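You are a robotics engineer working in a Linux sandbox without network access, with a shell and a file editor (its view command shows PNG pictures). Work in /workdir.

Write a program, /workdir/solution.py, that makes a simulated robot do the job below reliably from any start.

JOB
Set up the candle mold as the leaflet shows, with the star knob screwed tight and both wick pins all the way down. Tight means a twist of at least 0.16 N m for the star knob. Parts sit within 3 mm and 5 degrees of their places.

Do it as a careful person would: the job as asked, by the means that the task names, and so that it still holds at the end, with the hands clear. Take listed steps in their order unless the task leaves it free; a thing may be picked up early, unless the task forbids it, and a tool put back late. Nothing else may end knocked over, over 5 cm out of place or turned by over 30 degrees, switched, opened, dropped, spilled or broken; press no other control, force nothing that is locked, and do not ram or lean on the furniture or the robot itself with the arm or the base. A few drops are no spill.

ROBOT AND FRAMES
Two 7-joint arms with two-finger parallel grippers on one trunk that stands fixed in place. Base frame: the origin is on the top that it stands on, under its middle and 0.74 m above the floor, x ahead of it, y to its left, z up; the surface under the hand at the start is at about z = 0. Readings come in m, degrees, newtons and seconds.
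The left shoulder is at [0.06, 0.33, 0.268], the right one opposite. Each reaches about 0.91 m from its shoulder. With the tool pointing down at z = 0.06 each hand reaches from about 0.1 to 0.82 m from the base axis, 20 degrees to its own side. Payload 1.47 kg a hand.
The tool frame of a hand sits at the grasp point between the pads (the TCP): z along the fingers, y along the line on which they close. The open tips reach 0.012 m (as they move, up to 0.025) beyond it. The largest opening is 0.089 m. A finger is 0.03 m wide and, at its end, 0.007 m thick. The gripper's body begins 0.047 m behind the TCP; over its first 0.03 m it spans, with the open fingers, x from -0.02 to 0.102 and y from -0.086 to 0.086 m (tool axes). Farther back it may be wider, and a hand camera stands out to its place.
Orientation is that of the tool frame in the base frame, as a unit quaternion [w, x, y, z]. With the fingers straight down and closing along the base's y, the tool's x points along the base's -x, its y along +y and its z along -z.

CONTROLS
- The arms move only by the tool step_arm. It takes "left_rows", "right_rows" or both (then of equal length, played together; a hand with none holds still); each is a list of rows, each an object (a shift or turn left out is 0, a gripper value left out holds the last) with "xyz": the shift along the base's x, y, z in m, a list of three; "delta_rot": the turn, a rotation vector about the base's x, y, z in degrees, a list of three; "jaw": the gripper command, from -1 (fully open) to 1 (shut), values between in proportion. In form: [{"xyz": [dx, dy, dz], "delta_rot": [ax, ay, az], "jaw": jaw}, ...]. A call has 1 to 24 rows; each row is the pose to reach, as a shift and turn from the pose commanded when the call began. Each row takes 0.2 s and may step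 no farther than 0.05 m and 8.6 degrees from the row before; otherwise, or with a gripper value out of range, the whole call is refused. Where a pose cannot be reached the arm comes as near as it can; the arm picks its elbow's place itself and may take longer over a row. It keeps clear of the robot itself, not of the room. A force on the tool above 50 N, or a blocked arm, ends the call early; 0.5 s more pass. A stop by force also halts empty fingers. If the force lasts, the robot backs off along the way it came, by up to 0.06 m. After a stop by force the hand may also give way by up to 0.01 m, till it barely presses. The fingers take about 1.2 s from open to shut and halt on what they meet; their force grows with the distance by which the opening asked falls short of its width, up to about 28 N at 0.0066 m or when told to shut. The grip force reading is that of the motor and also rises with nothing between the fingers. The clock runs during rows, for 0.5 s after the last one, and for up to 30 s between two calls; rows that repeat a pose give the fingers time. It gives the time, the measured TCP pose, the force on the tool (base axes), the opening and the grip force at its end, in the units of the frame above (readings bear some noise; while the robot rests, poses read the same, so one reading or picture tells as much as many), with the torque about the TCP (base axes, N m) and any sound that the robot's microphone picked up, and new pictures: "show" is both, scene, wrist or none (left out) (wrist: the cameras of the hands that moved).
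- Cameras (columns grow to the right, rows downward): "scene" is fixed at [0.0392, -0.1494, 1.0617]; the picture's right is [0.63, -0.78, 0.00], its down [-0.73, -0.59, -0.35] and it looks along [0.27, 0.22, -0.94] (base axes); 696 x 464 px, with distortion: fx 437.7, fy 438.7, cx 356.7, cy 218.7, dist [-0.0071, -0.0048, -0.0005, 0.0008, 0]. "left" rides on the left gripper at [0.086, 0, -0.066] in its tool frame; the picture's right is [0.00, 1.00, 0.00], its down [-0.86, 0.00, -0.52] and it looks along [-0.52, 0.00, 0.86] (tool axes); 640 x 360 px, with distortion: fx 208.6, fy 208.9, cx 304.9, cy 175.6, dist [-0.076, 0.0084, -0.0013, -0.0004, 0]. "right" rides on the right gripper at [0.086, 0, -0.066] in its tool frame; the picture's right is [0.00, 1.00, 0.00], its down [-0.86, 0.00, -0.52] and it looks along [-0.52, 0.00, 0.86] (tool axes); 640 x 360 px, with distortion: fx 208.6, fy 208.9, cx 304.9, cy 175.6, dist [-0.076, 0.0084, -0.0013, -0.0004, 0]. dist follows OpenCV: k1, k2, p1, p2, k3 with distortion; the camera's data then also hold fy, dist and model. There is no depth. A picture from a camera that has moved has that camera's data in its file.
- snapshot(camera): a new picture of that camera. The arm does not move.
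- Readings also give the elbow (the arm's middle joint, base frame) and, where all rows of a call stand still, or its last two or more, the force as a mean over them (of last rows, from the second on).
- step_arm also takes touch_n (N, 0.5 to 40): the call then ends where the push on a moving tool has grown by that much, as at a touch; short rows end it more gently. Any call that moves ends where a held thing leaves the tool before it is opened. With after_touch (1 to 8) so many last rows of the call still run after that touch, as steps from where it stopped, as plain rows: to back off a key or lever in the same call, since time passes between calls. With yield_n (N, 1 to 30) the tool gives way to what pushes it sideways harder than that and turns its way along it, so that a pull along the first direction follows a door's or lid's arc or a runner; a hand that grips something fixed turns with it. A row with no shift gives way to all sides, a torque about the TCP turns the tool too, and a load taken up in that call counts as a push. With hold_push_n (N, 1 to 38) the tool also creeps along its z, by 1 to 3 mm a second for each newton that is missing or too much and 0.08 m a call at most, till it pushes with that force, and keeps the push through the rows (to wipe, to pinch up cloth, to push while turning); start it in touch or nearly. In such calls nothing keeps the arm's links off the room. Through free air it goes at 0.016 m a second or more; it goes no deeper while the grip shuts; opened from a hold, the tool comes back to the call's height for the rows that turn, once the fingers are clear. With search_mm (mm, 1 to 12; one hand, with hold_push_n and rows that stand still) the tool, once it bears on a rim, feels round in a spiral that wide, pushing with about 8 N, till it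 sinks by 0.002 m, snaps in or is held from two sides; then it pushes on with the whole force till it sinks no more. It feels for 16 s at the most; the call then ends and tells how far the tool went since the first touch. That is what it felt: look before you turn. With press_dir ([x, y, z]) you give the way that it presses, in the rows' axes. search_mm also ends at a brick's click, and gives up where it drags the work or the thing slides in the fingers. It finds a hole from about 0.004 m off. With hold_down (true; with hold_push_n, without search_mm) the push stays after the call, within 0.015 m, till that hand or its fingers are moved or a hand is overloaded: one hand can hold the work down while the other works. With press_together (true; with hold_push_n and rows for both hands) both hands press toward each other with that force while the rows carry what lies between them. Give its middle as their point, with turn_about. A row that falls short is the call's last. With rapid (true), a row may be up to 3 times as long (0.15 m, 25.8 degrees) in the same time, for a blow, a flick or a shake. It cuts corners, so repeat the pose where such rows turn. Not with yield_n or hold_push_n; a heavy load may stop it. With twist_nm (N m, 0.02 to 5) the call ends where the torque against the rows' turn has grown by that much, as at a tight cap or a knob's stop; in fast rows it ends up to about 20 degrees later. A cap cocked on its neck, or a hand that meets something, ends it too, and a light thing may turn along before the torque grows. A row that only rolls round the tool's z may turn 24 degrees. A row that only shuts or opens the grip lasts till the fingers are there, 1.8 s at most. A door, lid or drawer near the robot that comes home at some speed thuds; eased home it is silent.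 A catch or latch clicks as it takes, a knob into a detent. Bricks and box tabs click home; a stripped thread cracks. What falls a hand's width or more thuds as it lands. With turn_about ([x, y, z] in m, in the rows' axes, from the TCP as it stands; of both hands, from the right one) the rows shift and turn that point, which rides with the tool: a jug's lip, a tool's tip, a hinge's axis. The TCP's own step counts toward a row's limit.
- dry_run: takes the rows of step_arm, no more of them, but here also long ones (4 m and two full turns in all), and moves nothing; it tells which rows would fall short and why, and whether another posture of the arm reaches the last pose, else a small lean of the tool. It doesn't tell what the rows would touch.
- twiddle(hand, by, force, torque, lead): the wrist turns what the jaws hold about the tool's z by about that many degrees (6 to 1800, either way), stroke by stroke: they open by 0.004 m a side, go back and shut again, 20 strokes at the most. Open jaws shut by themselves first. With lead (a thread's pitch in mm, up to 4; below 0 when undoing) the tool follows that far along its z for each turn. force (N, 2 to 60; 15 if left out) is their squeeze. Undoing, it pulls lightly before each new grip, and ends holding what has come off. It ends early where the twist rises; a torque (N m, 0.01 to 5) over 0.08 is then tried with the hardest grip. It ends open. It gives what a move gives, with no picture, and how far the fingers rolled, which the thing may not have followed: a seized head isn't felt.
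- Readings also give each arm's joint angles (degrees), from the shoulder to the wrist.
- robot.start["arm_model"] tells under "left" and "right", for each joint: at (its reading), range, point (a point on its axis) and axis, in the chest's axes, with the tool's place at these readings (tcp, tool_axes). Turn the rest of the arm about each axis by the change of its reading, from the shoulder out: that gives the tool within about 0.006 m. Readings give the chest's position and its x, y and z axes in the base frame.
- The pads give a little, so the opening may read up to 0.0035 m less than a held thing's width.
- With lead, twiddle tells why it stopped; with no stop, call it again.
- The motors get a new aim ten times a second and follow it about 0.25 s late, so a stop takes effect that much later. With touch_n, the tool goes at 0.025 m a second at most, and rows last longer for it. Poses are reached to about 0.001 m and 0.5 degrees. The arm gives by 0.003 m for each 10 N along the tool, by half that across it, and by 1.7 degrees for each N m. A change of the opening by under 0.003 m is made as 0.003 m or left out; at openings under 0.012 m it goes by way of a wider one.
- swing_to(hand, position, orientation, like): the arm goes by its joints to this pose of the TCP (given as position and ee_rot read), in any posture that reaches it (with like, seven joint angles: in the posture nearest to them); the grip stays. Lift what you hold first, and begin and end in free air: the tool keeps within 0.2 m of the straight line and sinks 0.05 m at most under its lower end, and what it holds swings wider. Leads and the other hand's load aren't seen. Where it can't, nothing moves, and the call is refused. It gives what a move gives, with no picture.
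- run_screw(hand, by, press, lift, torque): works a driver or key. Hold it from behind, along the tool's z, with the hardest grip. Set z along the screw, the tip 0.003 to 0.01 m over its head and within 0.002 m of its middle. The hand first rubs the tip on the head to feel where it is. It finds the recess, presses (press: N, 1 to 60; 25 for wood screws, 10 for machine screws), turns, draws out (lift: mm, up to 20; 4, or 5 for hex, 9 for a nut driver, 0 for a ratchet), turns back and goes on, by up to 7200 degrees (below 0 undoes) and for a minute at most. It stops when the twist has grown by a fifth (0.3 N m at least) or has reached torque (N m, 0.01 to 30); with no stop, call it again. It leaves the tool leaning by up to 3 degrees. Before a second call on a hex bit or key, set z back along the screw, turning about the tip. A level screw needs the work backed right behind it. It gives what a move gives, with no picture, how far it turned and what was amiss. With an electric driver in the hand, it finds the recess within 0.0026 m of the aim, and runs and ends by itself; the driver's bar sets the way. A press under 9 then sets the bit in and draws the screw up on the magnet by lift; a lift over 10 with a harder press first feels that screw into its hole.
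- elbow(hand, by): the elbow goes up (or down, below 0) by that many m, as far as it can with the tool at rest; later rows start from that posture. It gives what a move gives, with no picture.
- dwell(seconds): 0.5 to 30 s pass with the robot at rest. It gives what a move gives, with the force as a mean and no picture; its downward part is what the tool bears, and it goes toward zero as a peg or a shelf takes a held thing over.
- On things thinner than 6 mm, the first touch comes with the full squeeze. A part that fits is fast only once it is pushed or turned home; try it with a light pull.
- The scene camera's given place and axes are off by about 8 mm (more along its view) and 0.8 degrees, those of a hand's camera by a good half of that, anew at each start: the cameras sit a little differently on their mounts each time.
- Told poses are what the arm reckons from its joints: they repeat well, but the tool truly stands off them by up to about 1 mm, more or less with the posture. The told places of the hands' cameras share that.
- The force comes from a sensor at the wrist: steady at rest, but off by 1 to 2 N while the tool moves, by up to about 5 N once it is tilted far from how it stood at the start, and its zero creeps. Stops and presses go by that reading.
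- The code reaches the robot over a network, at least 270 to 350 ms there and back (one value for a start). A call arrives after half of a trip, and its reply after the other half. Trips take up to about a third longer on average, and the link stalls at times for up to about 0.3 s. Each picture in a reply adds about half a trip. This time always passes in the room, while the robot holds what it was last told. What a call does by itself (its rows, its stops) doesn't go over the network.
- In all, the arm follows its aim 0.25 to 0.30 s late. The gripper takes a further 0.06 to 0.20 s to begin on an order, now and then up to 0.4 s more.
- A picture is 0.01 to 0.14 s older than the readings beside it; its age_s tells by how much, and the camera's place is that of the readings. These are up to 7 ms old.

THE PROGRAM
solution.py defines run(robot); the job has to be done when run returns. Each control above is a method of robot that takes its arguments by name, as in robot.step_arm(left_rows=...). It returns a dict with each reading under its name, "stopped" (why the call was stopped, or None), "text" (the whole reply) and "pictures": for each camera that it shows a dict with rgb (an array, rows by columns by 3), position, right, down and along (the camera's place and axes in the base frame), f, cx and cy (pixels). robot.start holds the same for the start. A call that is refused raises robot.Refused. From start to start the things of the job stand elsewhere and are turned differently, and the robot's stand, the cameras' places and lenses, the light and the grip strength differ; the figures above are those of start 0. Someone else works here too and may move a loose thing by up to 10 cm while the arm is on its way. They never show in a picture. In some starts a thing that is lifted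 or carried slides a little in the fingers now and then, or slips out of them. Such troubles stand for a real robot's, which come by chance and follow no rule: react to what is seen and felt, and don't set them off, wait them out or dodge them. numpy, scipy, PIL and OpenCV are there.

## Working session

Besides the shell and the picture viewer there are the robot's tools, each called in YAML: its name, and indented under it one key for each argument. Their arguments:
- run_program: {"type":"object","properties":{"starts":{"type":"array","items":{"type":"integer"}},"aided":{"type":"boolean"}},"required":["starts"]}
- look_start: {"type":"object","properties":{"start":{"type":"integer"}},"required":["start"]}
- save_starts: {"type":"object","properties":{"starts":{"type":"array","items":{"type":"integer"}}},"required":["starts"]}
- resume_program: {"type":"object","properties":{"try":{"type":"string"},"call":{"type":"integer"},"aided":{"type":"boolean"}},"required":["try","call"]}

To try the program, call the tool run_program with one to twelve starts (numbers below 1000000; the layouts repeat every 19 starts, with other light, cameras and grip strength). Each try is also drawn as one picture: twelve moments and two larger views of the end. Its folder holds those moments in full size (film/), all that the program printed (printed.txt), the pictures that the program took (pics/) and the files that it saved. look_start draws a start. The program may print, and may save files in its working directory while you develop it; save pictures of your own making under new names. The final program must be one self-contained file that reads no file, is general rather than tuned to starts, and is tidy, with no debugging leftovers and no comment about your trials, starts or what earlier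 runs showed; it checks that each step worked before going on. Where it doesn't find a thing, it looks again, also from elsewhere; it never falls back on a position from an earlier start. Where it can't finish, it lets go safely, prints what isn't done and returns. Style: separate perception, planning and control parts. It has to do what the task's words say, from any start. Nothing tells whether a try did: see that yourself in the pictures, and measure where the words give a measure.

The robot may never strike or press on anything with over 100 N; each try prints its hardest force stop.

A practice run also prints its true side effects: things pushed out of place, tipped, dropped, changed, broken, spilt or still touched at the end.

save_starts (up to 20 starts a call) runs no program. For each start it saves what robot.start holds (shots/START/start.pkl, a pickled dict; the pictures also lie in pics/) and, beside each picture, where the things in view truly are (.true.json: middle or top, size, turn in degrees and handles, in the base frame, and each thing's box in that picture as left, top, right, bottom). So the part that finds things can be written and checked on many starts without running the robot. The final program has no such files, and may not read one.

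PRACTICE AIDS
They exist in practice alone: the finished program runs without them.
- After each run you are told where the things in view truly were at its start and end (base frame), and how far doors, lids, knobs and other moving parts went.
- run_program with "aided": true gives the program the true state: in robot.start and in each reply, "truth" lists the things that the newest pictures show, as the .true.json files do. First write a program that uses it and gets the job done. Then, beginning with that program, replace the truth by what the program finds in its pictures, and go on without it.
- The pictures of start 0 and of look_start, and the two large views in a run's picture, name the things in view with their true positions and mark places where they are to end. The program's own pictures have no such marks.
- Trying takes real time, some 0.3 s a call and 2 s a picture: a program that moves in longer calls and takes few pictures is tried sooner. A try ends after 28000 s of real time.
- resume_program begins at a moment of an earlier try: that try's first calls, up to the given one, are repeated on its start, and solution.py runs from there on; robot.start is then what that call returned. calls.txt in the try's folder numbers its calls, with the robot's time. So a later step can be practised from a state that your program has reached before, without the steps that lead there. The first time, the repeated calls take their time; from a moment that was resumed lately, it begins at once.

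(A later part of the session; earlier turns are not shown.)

run_program:
  starts: [209,210,211,212,213,214,215,216,217,218]

```text
start 209: the program ran to its end; ended at 1202 s after 475 calls; force stops 0; side effects: none; picture: runs/044_start209/film.png
truly, at the start (base frame, m): mold base middle [0.261, 0.128, 0.062], turned -85.0 degrees; mold seal middle [0.205, 0.283, 0.018], turned -90.0 degrees; mold tube middle [0.265, 0.37, 0.052], turned -90.0 degrees; wick pin middle [0.273, 0.281, 0.07], turned -90.0 degrees; mold seal middle [0.201, -0.083, 0.018], turned -90.0 degrees; mold tube middle [0.382, -0.258, 0.025], turned 7.0 degrees; wick pin middle [0.269, -0.081, 0.07], turned -90.0 degrees; mold yoke middle [0.332, 0.325, 0.018], turned -90.0 degrees; star knob middle [0.19, -0.202, 0.021], turned 169.0 degrees; candle mold leaflet middle [0.532, 0.119, 0.133], turned -82.0 degrees; yoke board middle [0.26, 0.325, 0.025], turned -90.0 degrees; star knob board middle [0.257, -0.125, 0.025], turned -90.0 degrees
truly, at the end (base frame, m): mold base middle [0.176, 0.082, 0.062], turned -89.0 degrees; mold seal middle [0.175, 0.127, 0.019], turned 43.0 degrees; mold tube middle [0.176, 0.037, 0.062], turned -77.0 degrees; wick pin middle [0.177, 0.037, 0.08], turned -55.0 degrees; mold seal middle [0.177, 0.037, 0.019], turned -126.0 degrees; mold tube middle [0.175, 0.127, 0.062], turned 110.0 degrees; wick pin middle [0.175, 0.126, 0.087], turned -145.0 degrees; mold yoke middle [0.176, 0.082, 0.108], turned -89.0 degrees; star knob middle [0.176, 0.082, 0.128], turned 123.0 degrees
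drops {'yoke0': 2, 'pin-1': 2, 'pin1': 2}
At the seal: the views of the base do not agree.
At the yoke: the yoke slipped out.
At the pin: the pin slipped out.
At the pin: the pin slipped out.
At the pin: the pin does not sit in its place.
At the pin: things at the pin are not as they were.
At the pin: no way was found to take the pin.
At the pin: things at the pin are not as they were.
At the pin: no way was found to take the pin.
At the pin: no pin was found.
At the pin: no way was found to take the pin.
At the pin: no way was found to take the pin.
At the pin: no way was found to take the pin.
Not done: a pin is not fitted.
se:r0 se:l-30 tu:r10 tu:r60 yo:r0 kn:r0 pi:r0 pi:l0 pi:r0 pi:r0 pi:l10 pi:l10 cpu 242

start 210: the program ran to its end; ended at 587 s after 231 calls; force stops 0; side effects: none; picture: runs/044_start210/film.png
truly, at the start (base frame, m): mold base middle [0.509, 0.046, 0.062], turned -179.0 degrees; mold seal middle [0.683, 0.095, 0.018], turned 180.0 degrees; mold tube middle [0.77, 0.035, 0.052], turned -180.0 degrees; wick pin middle [0.681, 0.027, 0.07], turned -180.0 degrees; mold seal middle [0.31, 0.101, 0.018], turned 179.0 degrees; mold tube middle [0.211, 0.101, 0.052], turned 158.0 degrees; wick pin middle [0.311, 0.034, 0.07], turned 179.0 degrees; mold yoke middle [0.725, -0.032, 0.018], turned -180.0 degrees; star knob middle [0.213, -0.003, 0.021], turned -21.0 degrees; candle mold leaflet middle [0.596, -0.202, 0.133], turned 171.0 degrees; star knob board middle [0.267, 0.047, 0.025], turned 179.0 degrees
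truly, at the end (base frame, m): mold base middle [0.509, 0.045, 0.062], turned -179.0 degrees; mold seal middle [0.465, 0.044, 0.019], turned -163.0 degrees; mold tube middle [0.464, 0.045, 0.062], turned 171.0 degrees; wick pin middle [0.554, 0.047, 0.08], turned -144.0 degrees; mold seal middle [0.554, 0.046, 0.019], turned -131.0 degrees; mold tube middle [0.554, 0.046, 0.062], turned 152.0 degrees; wick pin middle [0.464, 0.045, 0.08], turned 151.0 degrees; mold yoke middle [0.509, 0.046, 0.108], turned -179.0 degrees; star knob middle [0.509, 0.045, 0.128], turned -23.0 degrees
drops {'yoke0': 2, 'pin-1': 2, 'pin1': 2}
At the yoke: the yoke slipped out.
At the pin: the pin slipped out.
At the pin: the pin slipped out.
The mold is set up.
se:r0 se:l10 tu:l0 tu:l20 yo:r10 kn:l0 pi:l0 pi:l0 cpu 36

start 211: the program ran to its end; ended at 562 s after 249 calls; force stops 0; side effects: none; picture: runs/044_start211/film.png
truly, at the start (base frame, m): mold base middle [0.493, -0.043, 0.062], turned 7.0 degrees; mold seal middle [0.317, -0.095, 0.018], turned 0.0 degrees; mold tube middle [0.23, -0.035, 0.052], turned 0.0 degrees; wick pin middle [0.319, -0.027, 0.07], turned 0.0 degrees; mold seal middle [0.7, 0.029, 0.018], turned 94.0 degrees; mold tube middle [0.778, -0.114, 0.052], turned -131.0 degrees; wick pin middle [0.681, -0.025, 0.07], turned -5.0 degrees; mold yoke middle [0.275, 0.032, 0.018], turned 0.0 degrees; star knob middle [0.764, 0.008, 0.021], turned 58.0 degrees; candle mold leaflet middle [0.544, 0.224, 0.133], turned -11.0 degrees; star knob board middle [0.724, -0.04, 0.025], turned -5.0 degrees; yoke board middle [0.275, -0.04, 0.025], turned 0.0 degrees
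truly, at the end (base frame, m): mold base middle [0.493, -0.043, 0.062], turned 7.0 degrees; mold seal middle [0.538, -0.037, 0.019], turned 21.0 degrees; mold tube middle [0.538, -0.038, 0.062], turned -15.0 degrees; wick pin middle [0.539, -0.038, 0.08], turned 58.0 degrees; mold seal middle [0.449, -0.048, 0.019], turned 127.0 degrees; mold tube middle [0.449, -0.048, 0.062], turned -160.0 degrees; wick pin middle [0.449, -0.048, 0.08], turned 75.0 degrees; mold yoke middle [0.494, -0.043, 0.108], turned 7.0 degrees; star knob middle [0.493, -0.043, 0.128], turned -19.0 degrees
drops {'pin-1': 2, 'pin1': 2}
At the pin: the pin slipped out.
At the pin: the pin slipped out.
The mold is set up.
se:r10 se:l10 tu:l0 tu:r10 yo:r0 kn:l20* kn:l0 pi:l0 pi:r0 cpu 40

start 212: the program ran to its end; ended at 780 s after 279 calls; force stops 0; side effects: mold tube1 on the floor; picture: runs/044_start212/film.png
truly, at the start (base frame, m): mold base middle [0.48, -0.043, 0.062], turned 2.0 degrees; mold seal middle [0.267, -0.095, 0.018], turned 0.0 degrees; mold tube middle [0.18, -0.035, 0.052], turned 0.0 degrees; wick pin middle [0.269, -0.027, 0.07], turned 0.0 degrees; mold seal middle [0.662, -0.084, 0.018], turned 120.0 degrees; mold tube middle [0.811, -0.157, 0.024], turned -129.0 degrees; wick pin middle [0.64, -0.028, 0.07], turned 0.0 degrees; mold yoke middle [0.225, 0.032, 0.018], turned 0.0 degrees; star knob middle [0.702, 0.044, 0.021], turned -121.0 degrees; candle mold leaflet middle [0.539, 0.223, 0.133], turned -11.0 degrees; star knob board middle [0.684, -0.039, 0.025], turned 0.0 degrees; yoke board middle [0.225, -0.04, 0.025], turned 0.0 degrees
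truly, at the end (base frame, m): mold base middle [0.48, -0.043, 0.062], turned 2.0 degrees; mold seal middle [0.526, -0.043, 0.019], turned -120.0 degrees; mold tube middle [0.435, -0.045, 0.063], turned 4.0 degrees; wick pin middle [0.269, -0.027, 0.07], turned 0.0 degrees; mold seal middle [0.435, -0.045, 0.019], turned 52.0 degrees; wick pin middle [0.64, -0.028, 0.07], turned 0.0 degrees; mold yoke middle [0.225, 0.032, 0.018], turned 0.0 degrees; star knob middle [0.702, 0.044, 0.021], turned -121.0 degrees
drops {'yoke0': 2, 'knob0': 2, 'pin-1': 2, 'pin1': 2}
At the tube: things at the tube are not as they were.
At the tube: the tube slipped out.
At the tube: no way was found to take the tube.
At the tube: no way was found to take the tube.
At the tube: things at the tube are not as they were.
At the tube: no way was found to take the tube.
At the tube: no way was found to take the tube.
At the tube: no way was found to take the tube.
At the tube: no way was found to take the tube.
Not done: a tube is not fitted, a yoke is not fitted, a knob is not fitted, a pin is not fitted, a pin is not fitted, the knob is not tight.
se:r0 se:l0 tu:l0 tu:r-45 tu:r-45 tu:l75* cpu 287

start 213: the program ran to its end; ended at 545 s after 233 calls; force stops 0; side effects: none; picture: runs/044_start213/film.png
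truly, at the start (base frame, m): mold base middle [0.48, -0.054, 0.062], turned -18.0 degrees; mold seal middle [0.317, -0.095, 0.018], turned 0.0 degrees; mold tube middle [0.23, -0.035, 0.052], turned 0.0 degrees; wick pin middle [0.319, -0.027, 0.07], turned 0.0 degrees; mold seal middle [0.712, -0.091, 0.018], turned 142.0 degrees; mold tube middle [0.846, 0.093, 0.025], turned -48.0 degrees; wick pin middle [0.681, -0.029, 0.07], turned 0.0 degrees; mold yoke middle [0.275, 0.032, 0.018], turned 0.0 degrees; star knob middle [0.691, 0.026, 0.021], turned -131.0 degrees; candle mold leaflet middle [0.562, 0.195, 0.133], turned -5.0 degrees; yoke board middle [0.275, -0.04, 0.025], turned 0.0 degrees; star knob board middle [0.725, -0.04, 0.025], turned 0.0 degrees
truly, at the end (base frame, m): mold base middle [0.48, -0.054, 0.062], turned -18.0 degrees; mold seal middle [0.438, -0.041, 0.019], turned 28.0 degrees; mold tube middle [0.523, -0.069, 0.062], turned -3.0 degrees; wick pin middle [0.523, -0.069, 0.08], turned 12.0 degrees; mold seal middle [0.523, -0.069, 0.019], turned 149.0 degrees; mold tube middle [0.438, -0.041, 0.062], turned -24.0 degrees; wick pin middle [0.438, -0.04, 0.08], turned 22.0 degrees; mold yoke middle [0.48, -0.054, 0.108], turned -18.0 degrees; star knob middle [0.48, -0.054, 0.128], turned 147.0 degrees
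drops {'yoke0': 2, 'pin-1': 2, 'pin1': 2}
At the yoke: the yoke slipped out.
At the pin: the pin slipped out.
At the pin: the pin slipped out.
The mold is set up.
se:r0 se:l0 tu:l0 tu:r-45 yo:r0 kn:l0 pi:l0 pi:r0 cpu 38

start 214: the program ran to its end; ended at 592 s after 260 calls; force stops 0; side effects: none; picture: runs/044_start214/film.png
truly, at the start (base frame, m): mold base middle [0.52, 0.053, 0.062], turned -177.0 degrees; mold seal middle [0.683, 0.095, 0.018], turned 180.0 degrees; mold tube middle [0.77, 0.035, 0.052], turned -180.0 degrees; wick pin middle [0.681, 0.027, 0.07], turned -180.0 degrees; mold seal middle [0.317, 0.095, 0.018], turned -180.0 degrees; mold tube middle [0.224, 0.114, 0.052], turned 38.0 degrees; wick pin middle [0.319, 0.027, 0.07], turned -180.0 degrees; mold yoke middle [0.725, -0.032, 0.018], turned -180.0 degrees; star knob middle [0.243, -0.039, 0.021], turned -128.0 degrees; candle mold leaflet middle [0.581, -0.22, 0.133], turned 169.0 degrees; star knob board middle [0.275, 0.04, 0.025], turned -180.0 degrees
truly, at the end (base frame, m): mold base middle [0.512, 0.058, 0.062], turned -178.0 degrees; mold seal middle [0.468, 0.056, 0.019], turned -139.0 degrees; mold tube middle [0.467, 0.056, 0.062], turned 175.0 degrees; wick pin middle [0.468, 0.055, 0.08], turned -151.0 degrees; mold seal middle [0.557, 0.06, 0.019], turned -129.0 degrees; mold tube middle [0.557, 0.061, 0.062], turned 133.0 degrees; wick pin middle [0.557, 0.061, 0.08], turned 81.0 degrees; mold yoke middle [0.512, 0.058, 0.108], turned -176.0 degrees; star knob middle [0.512, 0.058, 0.128], turned 170.0 degrees
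drops {'yoke0': 2, 'knob0': 2, 'pin-1': 2, 'pin1': 2}
At the seal: things at the seal are not as they were.
At the yoke: the yoke slipped out.
At the knob: the knob slipped out.
At the knob: things at the base are not as they were.
At the pin: the pin slipped out.
At the pin: the pin slipped out.
The mold is set up.
se:r0 se:l10 se:l10 tu:l0 tu:l20 yo:r10 kn:l0 kn:l0 pi:l0 pi:l0 cpu 43

start 215: the program ran to its end; ended at 678 s after 304 calls; force stops 0; side effects: none; picture: runs/044_start215/film.png
truly, at the start (base frame, m): mold base middle [0.517, -0.05, 0.062], turned -5.0 degrees; mold seal middle [0.317, -0.095, 0.018], turned 0.0 degrees; mold tube middle [0.23, -0.035, 0.052], turned 0.0 degrees; wick pin middle [0.319, -0.027, 0.07], turned 0.0 degrees; mold seal middle [0.719, -0.111, 0.018], turned -151.0 degrees; mold tube middle [0.792, 0.02, 0.052], turned 162.0 degrees; wick pin middle [0.69, -0.036, 0.07], turned 9.0 degrees; mold yoke middle [0.275, 0.032, 0.018], turned 0.0 degrees; star knob middle [0.725, 0.026, 0.021], turned 9.0 degrees; yoke board middle [0.275, -0.04, 0.025], turned 0.0 degrees; candle mold leaflet middle [0.606, 0.357, 0.133], turned 83.0 degrees
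truly, at the end (base frame, m): mold base middle [0.517, -0.05, 0.062], turned -5.0 degrees; mold seal middle [0.473, -0.047, 0.019], turned 42.0 degrees; mold tube middle [0.473, -0.046, 0.062], turned 44.0 degrees; wick pin middle [0.473, -0.046, 0.08], turned 47.0 degrees; mold seal middle [0.562, -0.054, 0.019], turned -26.0 degrees; mold tube middle [0.562, -0.054, 0.062], turned -178.0 degrees; wick pin middle [0.563, -0.053, 0.08], turned 45.0 degrees; mold yoke middle [0.518, -0.05, 0.108], turned 175.0 degrees; star knob middle [0.517, -0.05, 0.128], turned -42.0 degrees
drops {'pin-1': 2, 'pin1': 2}
At the seal: the right arm was stopped on its way: stopped (right hand): the held thing left the tool; the commanded pose is now the measured one.
At the yoke: the yoke slipped out.
At the pin: the pin slipped out.
At the pin: the pin slipped out.
The mold is set up.
se:l0 se:r10 se:r0 tu:l0 tu:l20 yo:l0 yo:r-150* yo:r-30 kn:l10* kn:r0 pi:l0 pi:r0 cpu 59

start 216: the program ran to its end; ended at 567 s after 234 calls; force stops 0; side effects: none; picture: runs/044_start216/film.png
truly, at the start (base frame, m): mold base middle [0.25, 0.12, 0.062], turned -63.0 degrees; mold seal middle [0.205, 0.283, 0.018], turned -90.0 degrees; mold tube middle [0.265, 0.37, 0.052], turned -90.0 degrees; wick pin middle [0.273, 0.281, 0.07], turned -90.0 degrees; mold seal middle [0.177, -0.169, 0.018], turned -154.0 degrees; mold tube middle [0.252, -0.175, 0.052], turned 81.0 degrees; wick pin middle [0.271, -0.081, 0.07], turned -90.0 degrees; mold yoke middle [0.332, 0.325, 0.018], turned -90.0 degrees; star knob middle [0.224, -0.094, 0.021], turned -164.0 degrees; candle mold leaflet middle [0.505, 0.151, 0.133], turned -83.0 degrees; star knob board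 middle [0.26, -0.125, 0.025], turned -90.0 degrees; yoke board middle [0.26, 0.325, 0.025], turned -90.0 degrees
truly, at the end (base frame, m): mold base middle [0.251, 0.121, 0.062], turned -62.0 degrees; mold seal middle [0.272, 0.081, 0.019], turned -104.0 degrees; mold tube middle [0.272, 0.081, 0.062], turned -94.0 degrees; wick pin middle [0.272, 0.081, 0.08], turned 154.0 degrees; mold seal middle [0.23, 0.161, 0.019], turned -94.0 degrees; mold tube middle [0.23, 0.161, 0.062], turned 42.0 degrees; wick pin middle [0.229, 0.161, 0.08], turned 159.0 degrees; mold yoke middle [0.251, 0.121, 0.108], turned -62.0 degrees; star knob middle [0.251, 0.121, 0.128], turned -3.0 degrees
drops {'yoke0': 2, 'pin-1': 2, 'pin1': 2}
At the yoke: the yoke slipped out.
At the pin: the pin slipped out.
At the pin: the pin slipped out.
The mold is set up.
se:l10 se:l40 tu:l0 tu:r10 yo:r0 kn:l0 pi:r0 pi:r0 cpu 57

start 217: the program ran to its end; ended at 598 s after 257 calls; force stops 0; side effects: none; picture: runs/044_start217/film.png
truly, at the start (base frame, m): mold base middle [0.25, 0.118, 0.062], turned -73.0 degrees; mold seal middle [0.205, 0.283, 0.018], turned -90.0 degrees; mold tube middle [0.265, 0.37, 0.052], turned -90.0 degrees; wick pin middle [0.273, 0.281, 0.07], turned -90.0 degrees; mold seal middle [0.163, -0.13, 0.018], turned 144.0 degrees; mold tube middle [0.377, -0.259, 0.024], turned -147.0 degrees; wick pin middle [0.271, -0.081, 0.07], turned -90.0 degrees; mold yoke middle [0.332, 0.325, 0.018], turned -90.0 degrees; star knob middle [0.34, -0.111, 0.021], turned -33.0 degrees; candle mold leaflet middle [0.505, -0.004, 0.133], turned -91.0 degrees; yoke board middle [0.26, 0.325, 0.025], turned -90.0 degrees; star knob board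 middle [0.26, -0.125, 0.025], turned -90.0 degrees
truly, at the end (base frame, m): mold base middle [0.24, 0.122, 0.062], turned -75.0 degrees; mold seal middle [0.252, 0.079, 0.019], turned -117.0 degrees; mold tube middle [0.229, 0.166, 0.062], turned -106.0 degrees; wick pin middle [0.251, 0.079, 0.08], turned 138.0 degrees; mold seal middle [0.229, 0.166, 0.019], turned -160.0 degrees; mold tube middle [0.251, 0.079, 0.062], turned -18.0 degrees; wick pin middle [0.229, 0.166, 0.08], turned 166.0 degrees; mold yoke middle [0.24, 0.122, 0.108], turned -76.0 degrees; star knob middle [0.24, 0.122, 0.128], turned -29.0 degrees
drops {'knob0': 2, 'pin-1': 2, 'pin1': 2}
At the knob: the knob slipped out.
At the knob: things at the base are not as they were.
At the pin: the pin slipped out.
At the pin: the pin slipped out.
The mold is set up.
se:l20 se:l40 tu:r10 tu:r-30 yo:r0 kn:l0 kn:l0 pi:r0 pi:r0 cpu 88

start 218: the program ran to its end; ended at 691 s after 326 calls; force stops 0; side effects: none; picture: runs/044_start218/film.png
truly, at the start (base frame, m): mold base middle [0.488, -0.04, 0.062], turned -27.0 degrees; mold seal middle [0.317, -0.095, 0.018], turned 0.0 degrees; mold tube middle [0.23, -0.035, 0.052], turned 0.0 degrees; wick pin middle [0.319, -0.027, 0.07], turned 0.0 degrees; mold seal middle [0.683, -0.095, 0.018], turned 0.0 degrees; mold tube middle [0.805, 0.018, 0.052], turned -86.0 degrees; wick pin middle [0.681, -0.027, 0.07], turned 0.0 degrees; mold yoke middle [0.275, 0.032, 0.018], turned 0.0 degrees; star knob middle [0.725, 0.028, 0.021], turned 0.0 degrees; candle mold leaflet middle [0.549, 0.199, 0.133], turned -9.0 degrees; star knob board middle [0.725, -0.04, 0.025], turned 0.0 degrees; yoke board middle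 [0.275, -0.04, 0.025], turned 0.0 degrees
truly, at the end (base frame, m): mold base middle [0.488, -0.04, 0.062], turned -27.0 degrees; mold seal middle [0.448, -0.021, 0.019], turned 29.0 degrees; mold tube middle [0.448, -0.021, 0.063], turned 24.0 degrees; wick pin middle [0.319, -0.027, 0.07], turned 0.0 degrees; mold seal middle [0.528, -0.061, 0.019], turned 97.0 degrees; mold tube middle [0.528, -0.06, 0.063], turned -122.0 degrees; wick pin middle [0.681, -0.027, 0.07], turned 0.0 degrees; mold yoke middle [0.488, -0.041, 0.108], turned -26.0 degrees; star knob middle [0.477, 0.105, 0.02], turned 166.0 degrees
drops {'yoke0': 2, 'knob0': 2, 'pin-1': 2, 'pin1': 2}
At the yoke: the yoke slipped out.
At the knob: things at the knob are not as they were.
At the knob: the knob slipped out.
At the knob: no way was found to take the knob.
At the knob: no way was found to take the knob.
At the knob: no way was found to take the knob.
At the knob: no way was found to take the knob.
At the knob: no way was found to take the knob.
At the knob: no way was found to take the knob.
Not done: a knob is not fitted, a pin is not fitted, a pin is not fitted, the knob is not tight.
se:l0 se:r0 tu:l0 tu:l30 yo:l0 kn:l10* kn:r10* kn:r0 cpu 98
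```

```bash
cd /workdir; grep -h "ONMOLD" runs/044_*/log.txt; L=$(grep -n "DROP pin" runs/044_start209/log.txt | head -1 | cut -d: -f1); sed -n "$L,+190p" runs/044_start209/log.txt | grep -v -E "swing|check_hold" | cut -c1-200
```

```text
## ONMOLD yoke 0 3 0.36 [0.8, 0.1, -3.7] 0.1 3.8
## ONMOLD pin -1 3 0.48 [-0.4, -2.0, -3.8] 1.5 4.7
## ONMOLD pin 1 3 0.89 [1.0, 0.2, -5.5] 1.0 6.4
## ONMOLD pin 1 3 0.51 [-4.0, 2.9, 5.8] 3.9 7.7
## ONMOLD pin 1 3 0.52 [-3.9, 2.6, 6.0] 3.8 7.7
## ONMOLD pin 1 3 0.51 [-3.4, 2.5, 5.6] 3.6 7.1
## ONMOLD pin 1 3 0.51 [-3.2, 2.1, 5.7] 3.3 6.9
## ONMOLD pin 1 3 0.51 [-3.4, 2.2, 5.2] 3.5 6.6
## ONMOLD yoke 0 3 0.43 [-0.5, 0.2, -0.6] 0.6 1.2
## ONMOLD pin -1 3 0.56 [-0.5, -0.2, -0.7] 0.1 0.9
## ONMOLD pin 1 3 0.52 [-1.5, 0.5, -0.2] 1.0 1.6
## ONMOLD pin -1 3 0.44 [1.1, -0.4, -0.1] 1.0 1.1
## ONMOLD pin 1 3 0.51 [1.4, 0.5, 0.1] 1.1 1.5
## ONMOLD yoke 0 3 0.43 [0.3, 0.0, -0.3] 1.1 1.2
## ONMOLD pin -1 3 0.42 [1.1, 0.2, -0.4] 0.5 1.2
## ONMOLD pin 1 3 0.58 [-0.2, 0.2, -0.1] 0.5 1.0
## ONMOLD yoke 0 3 0.42 [-0.0, -0.0, -0.2] 0.4 0.9
## ONMOLD knob 0 3 0.44 [-0.3, 0.4, 5.5] 1.0 5.9
## ONMOLD pin -1 3 0.55 [1.3, -0.8, -0.5] 0.4 1.6
## ONMOLD pin 1 3 0.56 [0.4, -0.5, -1.0] 0.5 1.4
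## ONMOLD yoke 0 3 0.01 [-0.3, -0.5, 9.2] 2.3 18.1
## ONMOLD pin -1 3 0.55 [0.5, 0.3, -0.3] 0.3 0.7
## ONMOLD pin 1 3 0.43 [-1.5, -0.6, 0.1] 1.2 1.6
## ONMOLD yoke 0 3 0.39 [-0.4, 0.5, -0.0] 0.3 0.9
## ONMOLD pin -1 3 0.51 [-0.7, 1.4, -1.3] 1.1 2.0
## ONMOLD pin 1 3 0.48 [-1.5, 1.1, -0.2] 0.8 1.9
## ONMOLD knob 0 3 0.4 [0.6, -0.2, 5.8] 1.3 6.3
## ONMOLD pin -1 3 0.56 [-0.4, 0.6, 0.0] 0.3 0.8
## ONMOLD pin 1 3 0.5 [-2.3, 0.3, 0.6] 1.0 2.4
## ONMOLD yoke 0 3 0.39 [-0.3, -0.0, -1.0] 0.6 1.3
## ONMOLD knob 0 3 0.04 [-2.3, 2.8, 2.8] 1.2 10.5
## ONMOLD knob 0 3 0.04 [-2.1, 3.1, 3.7] 1.0 10.9
## ONMOLD knob 0 3 0.01 [0.0, -2.0, 7.5] 1.1 11.5
## ONMOLD knob 0 3 0.03 [-0.9, -2.5, -1.9] 1.3 8.8
## ONMOLD knob 0 3 0.03 [-0.8, -2.4, -1.4] 1.0 8.9
## ONMOLD knob 0 3 0.03 [-0.7, -2.1, -2.1] 2.5 8.7
## DROP pin [177.3, 39.8, 246.7]
   c229 t576 step_ r 1x jaw=0.28  -> [177.2, 39.6, 246.7] F[-0.2, -0.1, 0.1] Tz0.0 op31.6/0 
   c230 t577 step_ r 1x jaw=1.0  -> [177.2, 39.6, 246.6] F[-0.2, -0.2, 0.1] Tz0.0 op0.0/23 
>> sight 
>> look_at 
   c231 view62
!! look_at Moved the pin slipped out
!! sight Moved the pin slipped out
!! insert Moved the pin slipped out
!! deliver Moved the pin slipped out
   c232 t579 step_ r 2x xyz=[1.8, -2.8, 23.3] delta_rot=[-0.94, 0.15, 0.0]  -> [178.7, 36.5, 270.2] F[0.0, 0.1, 0.1] Tz-0.01 op0.0/22 
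   c233 t581 step_ r 1x jaw=0.28  -> [178.5, 36.5, 269.9] F[0.0, 0.3, 0.2] Tz-0.01 op32.0/0 
>> search 
   c234 view63
   c236 view64
   c238 view65
   c241 view66
## ONMOLD pin -1 3 0.48 [-0.4, -2.0, -3.8] 1.5 4.7
<< search [('base', [177.0, 83.0, 67.0], 0), ('pin', [272.0, -81.0, 70.0], 0), ('pin', [178.0, 35.0, 75.0], 2), [('pin', -1)]]
>> fetch 
<< fetch 66
>> take ('pi:l0', 3.5)
   c242 t597 step_ l 1x jaw=0.28  -> [200.2, 600.3, 400.2] F[0.1, -0.4, 0.7] Tz0.02 op32.4/0 
>> look_at 
   c247 view67
<< look_at ('pin', None, 0.98)
   c248 t608 step_ l 1x xyz=[0.0, 0.0, -15.0]  -> [175.9, 34.3, 185.8] F[0.3, 0.1, 0.3] Tz0.02 op32.4/0 
>> look_at 
   c249 view68
<< look_at ('pin', None, 0.97)
   c250 t612 step_ l 6x xyz=[0.8, 3.9, -39.7] delta_rot=[-0.18, 0.58, 0.14] {'touch_n': 5} -> [176.8, 38.2, 146.7] F[0.1, 0.0, 0.4] Tz0.02 op32.4/0 
   c251 t614 step_ l 1x jaw=1.0  -> [176.8, 38.3, 146.4] F[0.1, 0.0, 0.4] Tz0.02 op14.0/29 
   c252 t616 step_ l 4x xyz=[0.0, 0.0, 128.9] delta_rot=[0.18, -0.58, -0.14]  -> [176.8, 38.9, 275.5] F[0.6, 0.1, 0.3] Tz0.02 op14.0/28 
   c253 view69
>> deliver 
>> insert 
>> sight 
>> look_at 
   c255 view70
<< look_at ('base', None, 0.68)
report yoke 0.84 [0.6, 0.1, 0.0] 0.0
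<< sight ([177.8, 35.5, 150.0], [2.8, 0.6, 129.2])
   c256 t619 step_ l 1x xyz=[0.7, -0.1, -4.3] delta_rot=[1.55, 0.1, 0.24]  -> [178.0, 35.9, 270.8] F[0.4, 0.0, 0.3] Tz0.04 op14.0/28 
>> sight 
>> look_at 
   c257 view71
<< look_at ('base', None, 0.67)
report yoke 0.84 [0.5, 0.0, 0.0] 0.0
<< sight ([177.6, 35.1, 150.0], [3.7, 0.8, 129.2])
   c258 t621 step_ l 3x xyz=[-0.1, -0.4, -22.0] delta_rot=[0.51, -0.01, -0.02]  -> [177.5, 35.3, 249.3] F[0.2, 0.4, 0.5] Tz0.02 op14.0/28 
>> lower 
   c259 t624 step_ l 9x xyz=[0.0, 0.0, -8.0] {'touch_n': 3} -> [177.4, 35.5, 241.4] F[0.2, -0.3, 0.2] Tz0.03 op14.0/28 
   c260 t628 step_ l 21x xyz=[0.0, 0.0, -83.4] {'touch_n': 3} -> [177.3, 35.5, 177.4] F[0.3, 0.4, 0.2] Tz0.03 op14.0/28 stopped in row 18 (left hand): the force on the tool changed by as much as was a
   c261 t630 step_ l 3x xyz=[0.0, 0.0, 0.0] {'hold_push_n': 5} -> [177.4, 35.6, 176.5] F[-0.8, 3.5, 6.5] Tz0.02 op14.0/28 
<< lower 26.5
   c262 t632 step_ l 7x xyz=[0.2, -0.5, 94.5] delta_rot=[0.18, -0.09, 0.15]  -> [178.0, 34.6, 268.1] F[0.6, -0.6, 0.3] Tz0.02 op14.0/28 
>> sight 
>> look_at 
   c263 view72
<< look_at ('base', None, 0.67)
report yoke 0.8 [0.4, -0.1, 0.0] 0.0
<< sight ([177.6, 35.5, 150.0], [2.7, 0.8, 129.3])
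   c264 t635 step_ l 3x xyz=[-0.3, -0.3, -19.1] delta_rot=[-0.9, 0.06, 0.12]  -> [177.5, 34.1, 249.0] F[0.5, 0.4, -0.1] Tz0.02 op14.0/28 
>> lower 
   c265 t637 step_ l 9x xyz=[0.0, 0.0, -8.0] {'touch_n': 3} -> [177.6, 34.4, 241.4] F[0.1, 0.0, 0.8] Tz0.02 op14.0/28 
   c266 t639 step_ l 21x xyz=[0.0, 0.0, -83.4] {'touch_n': 3} -> [177.6, 34.2, 241.4] F[0.4, 0.1, 0.1] Tz0.01 op14.0/28 stopped in row 2 (left hand): the force on the tool changed by as much as was as
   c267 t640 step_ l 3x xyz=[0.0, 0.0, 0.0] {'hold_push_n': 5} -> [177.6, 34.0, 235.4] F[0.1, 0.1, 0.1] Tz0.02 op14.0/28 
   c268 t643 step_ l 9x xyz=[0.0, 0.0, -8.0] {'touch_n': 3} -> [177.3, 34.2, 227.5] F[0.6, 0.1, 0.2] Tz0.03 op14.0/28 
   c269 t646 step_ l 18x xyz=[0.0, 0.0, -69.5] {'touch_n': 3} -> [177.1, 34.4, 195.9] F[0.4, 0.1, 0.1] Tz0.02 op14.0/28 stopped in row 10 (left hand): the force on the tool changed by as much as was a
   c270 t647 step_ l 3x xyz=[0.0, 0.0, 0.0] {'hold_push_n': 5} -> [177.2, 34.3, 195.8] F[-0.7, 3.3, 6.5] Tz0.01 op14.0/28 
<< lower 45.8
   c271 t649 step_ l 6x xyz=[0.5, 0.0, 75.2] delta_rot=[0.07, 0.24, -0.52]  -> [178.2, 34.1, 267.8] F[0.2, -0.3, 0.2] Tz0.01 op14.0/28 
>> sight 
>> look_at 
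   c272 view73
<< look_at ('base', None, 0.66)
report yoke 0.84 [0.5, 0.1, 0.0] 0.0
<< sight ([177.5, 36.3, 150.1], [0.3, 0.8, 129.4])
   c273 t652 step_ l 3x xyz=[-0.7, 3.4, -18.7] delta_rot=[-1.47, -0.0, 0.05]  -> [177.7, 37.6, 249.2] F[0.4, -0.3, 0.1] Tz0.02 op14.0/28 
>> lower 
   c274 t654 step_ l 9x xyz=[0.0, 0.0, -8.0] {'touch_n': 3} -> [177.7, 37.9, 240.7] F[1.1, -0.2, 0.2] Tz0.03 op14.0/28 
   c275 t660 step_ l 21x xyz=[0.0, 0.0, -82.6] {'touch_n': 3} -> [177.6, 37.9, 158.5] F[0.2, 0.5, 0.3] Tz0.03 op14.0/28 
   c276 t663 step_ l 11x xyz=[0.0, 0.0, -10.4] {'touch_n': 3} -> [177.5, 38.4, 149.9] F[0.4, 0.0, 0.3] Tz0.03 op14.0/28 stopped in row 11 (left hand): the force on the tool changed by as much as was a
   c277 t664 step_ l 3x xyz=[0.0, 0.0, 0.0] {'hold_push_n': 5} -> [177.7, 38.4, 149.7] F[-0.7, 3.6, 7.1] Tz0.03 op14.0/28 
<< lower -0.4
   c278 t666 step_ l 1x jaw=0.28  -> [177.6, 38.5, 149.6] F[0.4, -0.2, 0.5] Tz0.03 op31.6/0 
   c279 t668 step_ l 3x xyz=[-0.1, -0.0, 40.0]  -> [177.0, 37.7, 187.6] F[0.4, -0.5, 0.1] Tz0.02 op31.6/0 
   c280 view74
report pin 0.99 [0.0, 0.1, -0.7] 0.0
   c281 t670 step_ l 1x xyz=[-0.3, -2.2, 21.5] delta_rot=[-0.01, -0.4, -0.05]  -> [176.8, 35.7, 208.8] F[0.5, -0.2, 0.1] Tz0.01 op31.6/0 
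>> fetch 
<< fetch 67
>> take ('pi:r0', 1.6)
>> look_at 
   c285 view75
<< look_at ('pin', None, 0.64)
   c286 t682 step_ r 1x xyz=[-0.0, -0.0, -15.0]  -> [272.4, -81.6, 175.0] F[0.5, 0.0, 0.3] Tz0.0 op32.0/0 
>> look_at 
   c287 view76
<< look_at ('pin', None, 0.72)
   c288 t686 step_ r 6x xyz=[0.9, -0.2, -39.8] delta_rot=[0.19, -0.61, 0.1] {'touch_n': 5} -> [272.0, -81.7, 134.7] F[0.0, -0.2, 0.3] Tz-0.01 op32.0/0 
   c289 t688 step_ r 1x jaw=1.0  -> [272.1, -81.8, 134.6] F[0.0, 0.0, 0.3] Tz-0.01 op14.0/28 
   c290 t690 step_ r 5x xyz=[0.0, 0.0, 134.4] delta_rot=[-0.19, 0.61, -0.1]  -> [271.3, -82.3, 269.2] F[-0.1, 0.1, 0.3] Tz0.01 op14.0/28 
   c291 view77
>> deliver 
>> insert 
>> sight 
>> look_at 
   c294 view78
<< look_at ('base', None, 0.63)
report yoke 0.86 [0.3, 0.2, -0.0] 0.1
<< sight ([176.4, 125.4, 145.6], [-1.4, 0.1, 124.8])
   c295 t697 step_ r 1x xyz=[-0.0, -0.3, -3.3] delta_rot=[-0.6, -0.25, 0.01]  -> [176.9, 125.4, 267.0] F[-0.1, 0.0, 0.1] Tz0.01 op14.0/28 
   c296 t698 step_ r 1x xyz=[0.0, 0.0, 0.0]  -> [176.9, 125.4, 266.9] F[-0.1, 0.0, 0.1] Tz0.01 op14.0/28 
## DROP pin [176.9, 125.4, 266.9]
   c297 t699 step_ r 1x jaw=0.28  -> [176.9, 125.4, 266.9] F[-0.1, 0.1, 0.3] Tz0.0 op31.6/0  SOUND thud
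   c298 t701 step_ r 1x jaw=1.0  -> [176.9, 125.4, 266.9] F[-0.1, 0.2, 0.3] Tz0.0 op0.0/22 
>> sight 
>> look_at 
   c299 view79
!! look_at Moved the pin slipped out
!! sight Moved the pin slipped out
!! insert Moved the pin slipped out
!! deliver Moved the pin slipped out
   c300 t703 step_ r 2x xyz=[0.0, 0.3, 3.3] delta_rot=[0.6, 0.25, -0.01]  -> [176.4, 126.0, 270.0] F[-0.3, 0.2, 0.3] Tz-0.01 op0.0/23 
   c301 t704 step_ r 1x jaw=0.28  -> [176.4, 126.0, 269.7] F[-0.2, 0.4, 0.4] Tz-0.01 op32.0/0 
>> search 
   c302 view80
   c305 view81
   c307 view82
   c310 view83
## ONMOLD pin 1 3 0.89 [1.0, 0.2, -5.5] 1.0 6.4
<< search [('base', [178.0, 81.0, 68.0], 0), ('pin', [175.0, 129.0, 74.0], 1), [('pin', 1)]]
>> fetch 
<< fetch 75
>> take ('pi:r0', 4.4)
>> look_at 
   c313 view84
<< look_at ('pin', None, 0.89)
   c314 t730 step_ r 1x xyz=[-0.0, 0.0, -15.0]  -> [174.6, 129.9, 184.9] F[-0.1, 0.0, 0.2] Tz0.01 op32.0/0 
>> look_at 
   c315 view85
<< look_at ('pin', None, 0.93)
   c316 t734 step_ r 7x xyz=[0.4, -4.3, -39.9] delta_rot=[0.12, 0.24, 0.16] {'touch_n': 5} -> [175.1, 125.4, 144.3] F[-0.2, -0.2, 0.4] Tz0.0 op32.0/0 
   c317 t735 step_ r 1x jaw=1.0  -> [175.1, 125.6, 144.7] F[-1.0, 0.5, 0.7] Tz0.0 op14.0/28 
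   c318 t737 step_ r 4x xyz=[0.0, 0.0, 130.1] delta_rot=[-0.12, -0.24, -0.16]  -> [175.0, 124.8, 275.6] F[0.3, 0.3, 0.6] Tz-0.01 op14.0/28 
   c319 view86
>> deliver 
>> insert 
>> sight 
```

```bash
cd /workdir; L=$(grep -n "tu:r-45" runs/044_start212/log.txt | head -1 | cut -d: -f1); sed -n "$L,+135p" runs/044_start212/log.txt | cut -c1-230
```

```text
>> take ('tu:r-45', 5.1)
   c92 t184 swing l   -> [444.7, 186.1, 425.8] F[-0.1, 0.0, 0.0] Tz-0.01 op66.4/0 
   c93 t187 swing l   -> [199.8, 600.1, 399.9] F[0.1, 0.0, -0.3] Tz0.0 op66.4/0 
   c94 t190 swing r   -> [382.6, -582.7, 425.4] F[0.6, 0.4, 0.7] Tz0.0 op68.0/0 
   c95 t193 swing r   -> [768.2, -121.0, 175.0] F[2.7, 1.0, 0.6] Tz-0.27 op68.0/0 
>> look_at 
   c96 view29
!! look_at Moved things at the tube are not as they were
!! take Moved things at the tube are not as they were
>> fetch 
<< fetch 30
>> take ('tu:r-45', 4.9)
   c97 t196 swing r   -> [762.0, -127.1, 175.3] F[2.8, 1.2, 0.4] Tz-0.29 op68.0/0 
>> look_at 
   c98 view30
<< look_at ('tube', None, 0.36)
   c99 t198 step_ r 3x xyz=[0.0, -0.0, -107.7]  -> [762.2, -127.0, 67.7] F[2.8, 1.0, -0.4] Tz-0.27 op68.0/0 
>> look_at 
   c100 view31
<< look_at ('tube', None, 0.43)
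   c101 t202 step_ r 6x xyz=[25.9, -12.4, -28.8] delta_rot=[-0.01, 0.39, -1.48] {'touch_n': 5} -> [787.7, -139.6, 38.3] F[2.7, 1.4, 0.2] Tz-0.3 op68.0/0 
   c102 t204 step_ r 1x jaw=1.0  -> [787.6, -139.5, 38.4] F[2.7, 1.7, 0.5] Tz-0.31 op48.4/27 
   c103 t207 step_ r 5x xyz=[0.0, 0.0, 144.1] delta_rot=[0.01, -0.39, 1.48]  -> [788.0, -139.7, 183.0] F[3.0, 1.2, 0.6] Tz-0.3 op5.9/1 stopped in row 5 (right hand): the held thing left the tool; the commanded pose is now the meas
   c104 t208 step_ r 1x xyz=[-0.3, 1.1, -0.4] delta_rot=[-0.16, -0.22, -0.01]  -> [787.5, -138.3, 183.1] F[2.7, 1.1, 0.7] Tz-0.27 op0.0/22 
   c105 view32
>> check_hold 
!! check_hold Moved the tube slipped out
!! take Moved the tube slipped out
   c106 t210 step_ r 1x jaw=-0.5  -> [787.6, -138.4, 183.0] F[2.8, 1.0, 0.7] Tz-0.27 op66.4/0  SOUND thud, thud
>> search 
   c107 view33
   c108 t216 swing r   -> [320.5, -199.7, 380.3] F[1.5, 0.3, 1.0] Tz-0.02 op66.4/0 
   c109 view34
   c110 t220 swing r   -> [499.7, -0.9, 380.3] F[0.8, -0.3, 1.3] Tz0.02 op66.4/0 
   c111 view35
   c112 t222 swing r   -> [465.4, -264.7, 425.7] F[0.3, 0.0, 0.5] Tz0.0 op66.4/0 
   c113 t225 swing r   -> [200.6, -600.2, 400.0] F[0.4, 0.3, 0.7] Tz0.0 op66.4/0 
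   c114 t227 swing l   -> [320.0, 199.7, 380.0] F[0.2, -0.1, 0.5] Tz0.0 op66.4/0 
   c115 view36
   c116 t230 swing l   -> [500.1, -0.3, 380.0] F[-0.1, -0.4, -0.7] Tz0.01 op66.4/0 
   c117 view37
   c118 t237 swing l   -> [400.1, 300.2, 380.0] F[-0.1, 0.4, 0.1] Tz-0.02 op66.4/0 
   c119 view38
   c120 t240 swing l   -> [550.2, 99.2, 380.2] F[0.4, 0.2, 0.2] Tz-0.02 op66.4/0 
   c121 view39
   c122 t246 swing l   -> [399.9, 99.6, 380.7] F[-0.4, -0.1, -0.2] Tz0.0 op66.4/0 
   c123 view40
   c124 t250 swing l   -> [200.3, 599.8, 400.0] F[0.1, 0.2, 0.0] Tz0.0 op66.4/0 
   c125 t253 swing r   -> [401.4, -299.4, 379.8] F[0.8, 0.3, 0.5] Tz-0.02 op66.4/0 
   c126 view41
   c127 t257 swing r   -> [550.3, -100.6, 379.5] F[1.3, 0.3, 1.3] Tz-0.02 op66.4/0 
   c128 view42
   c129 t263 swing r   -> [399.6, -100.8, 380.6] F[-0.3, 0.2, 0.7] Tz0.01 op66.4/0 
   c130 view43
<< search [('base', [480.0, -42.0, 68.0], 0), ('tube', [423.0, -41.0, 24.0], 92), [('tube', 1)]]
>> fetch 
!! fetch Stuck no way was found to take the tube
>> search 
   c131 view44
   c132 t300 swing r   -> [319.6, -200.4, 380.3] F[0.9, 0.3, 2.0] Tz-0.02 op66.4/0 
   c133 view45
   c134 t303 swing r   -> [499.8, 0.0, 379.6] F[0.2, -0.2, 1.8] Tz-0.01 op66.4/0 
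   c135 view46
   c136 t305 swing r   -> [464.8, -263.2, 426.3] F[-0.3, 0.4, 1.7] Tz-0.01 op66.4/0 
   c137 t308 swing r   -> [199.1, -601.0, 399.5] F[0.6, 0.3, 1.2] Tz-0.01 op66.4/0 
   c138 t310 swing l   -> [319.7, 199.5, 380.1] F[0.6, 0.4, 0.2] Tz-0.02 op66.4/0 
   c139 view47
   c140 t314 swing l   -> [500.3, -0.4, 380.4] F[-0.1, -0.3, -0.2] Tz0.01 op66.4/0 
   c141 view48
   c142 t320 swing l   -> [400.4, 300.4, 380.0] F[0.1, 0.4, 0.2] Tz-0.02 op66.4/0 
   c143 view49
   c144 t323 swing l   -> [550.1, 99.6, 380.3] F[0.4, 0.3, 0.2] Tz-0.02 op66.4/0 
   c145 view50
   c146 t329 swing l   -> [400.7, 100.1, 380.5] F[-0.2, 0.2, -0.3] Tz-0.01 op66.4/0 
   c147 view51
   c148 t334 swing l   -> [199.7, 600.5, 400.0] F[0.2, 0.3, 0.1] Tz0.0 op66.4/0 
   c149 t336 swing r   -> [399.8, -300.7, 379.4] F[0.2, 0.5, 1.0] Tz-0.01 op66.4/0 
   c150 view52
   c151 t340 swing r   -> [550.0, -100.3, 380.1] F[1.0, 0.2, 1.7] Tz-0.02 op66.4/0 
   c152 view53
   c153 t345 swing r   -> [399.5, -100.7, 380.0] F[0.1, -0.3, 1.2] Tz-0.01 op66.4/0 
   c154 view54
<< search [('base', [480.0, -42.0, 68.0], 0), ('tube', [419.0, -40.0, 24.0], 92), [('tube', 1)]]
>> fetch 
!! fetch Stuck no way was found to take the tube
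>> search 
   c155 view55
   c156 t382 swing r   -> [319.7, -201.0, 380.3] F[1.1, 0.3, 1.6] Tz-0.03 op66.4/0 
   c157 view56
   c158 t386 swing r   -> [500.1, -0.9, 380.1] F[0.5, 0.1, 1.4] Tz0.0 op66.4/0 
   c159 view57
   c160 t388 swing r   -> [465.7, -265.6, 425.4] F[0.0, -0.5, 1.5] Tz-0.01 op66.4/0 
   c161 t391 swing r   -> [200.7, -600.1, 399.6] F[0.5, 0.1, 1.2] Tz-0.01 op66.4/0 
   c162 t393 swing l   -> [320.0, 199.7, 379.9] F[0.5, 0.2, 0.2] Tz-0.03 op66.4/0 
   c163 view58
   c164 t397 swing l   -> [500.1, -0.2, 380.1] F[-0.2, -0.4, 0.1] Tz0.0 op66.4/0 
   c165 view59
   c166 t404 swing l   -> [400.5, 300.6, 379.9] F[0.4, 0.6, 0.3] Tz0.0 op66.4/0 
   c167 view60
   c168 t406 swing l   -> [550.1, 99.9, 380.5] F[0.5, 0.1, 0.4] Tz-0.01 op66.4/0 
   c169 view61
   c170 t412 swing l   -> [399.8, 100.0, 379.9] F[-0.1, 0.1, 0.1] Tz-0.02 op66.4/0 
   c171 view62
   c172 t417 swing l   -> [199.9, 599.3, 400.6] F[0.0, 0.1, 0.0] Tz0.0 op66.4/0 
   c173 t421 swing r   -> [399.7, -300.0, 380.5] F[-0.1, 0.6, 1.0] Tz-0.01 op66.4/0 
   c174 view63
   c175 t424 swing r   -> [550.0, -99.8, 379.6] F[1.0, 0.3, 1.6] Tz-0.03 op66.4/0 
   c176 view64
   c177 t429 swing r   -> [399.9, -100.3, 379.5] F[-0.5, 0.1, 1.3] Tz0.0 op66.4/0 
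   c178 view65
<< search [('base', [480.0, -42.0, 68.0], 0), ('tube', [419.0, -41.0, 24.0], 91), [('tube', 1)]]
>> fetch 
<< fetch 128
>> take ('tu:l75*', 8.2)
   c179 t441 swing r   -> [199.3, -600.9, 399.8] F[0.2, -0.3, 1.3] Tz-0.01 op66.4/0 
   c180 t444 swing l   -> [463.8, 402.6, 425.7] F[0.0, 0.0, 0.1] Tz-0.01 op66.4/0 
   c181 t447 swing l   -> [418.9, 13.9, 175.3] F[0.2, -0.5, 0.1] Tz-0.03 op66.4/0 
>> look_at 
   c182 view66
!! look_at Moved things at the tube are not as they were
!! take Moved things at the tube are not as they were
>> search 
   c183 view67
   c184 t453 swing l   -> [320.0, 200.4, 380.7] F[0.7, 0.1, 0.3] Tz-0.03 op66.4/0 
   c185 view68
   c186 t457 swing l   -> [501.1, -0.3, 380.0] F[0.1, -0.4, -0.2] Tz-0.03 op66.4/0 
   c187 view69
   c188 t459 swing l   -> [466.3, 264.0, 425.4] F[0.3, 0.2, 0.2] Tz-0.01 op66.4/0 
   c189 t462 swing l   -> [200.4, 600.2, 400.5] F[0.1, 0.3, 0.0] Tz-0.01 op66.4/0 
   c190 t464 swing r   -> [319.5, -200.7, 380.2] F[1.2, -0.1, 1.7] Tz-0.02 op66.4/0 
   c191 view70
   c192 t467 swing r   -> [500.0, 0.4, 380.1] F[0.5, -0.8, 1.4] Tz0.0 op66.4/0 
   c193 view71
   c194 t474 swing r   -> [400.3, -300.5, 380.0] F[0.4, 0.7, 0.1] Tz-0.03 op66.4/0 
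   c195 view72
   c196 t477 swing r   -> [550.0, -99.9, 380.3] F[1.0, 0.4, 1.5] Tz-0.02 op66.4/0 
```

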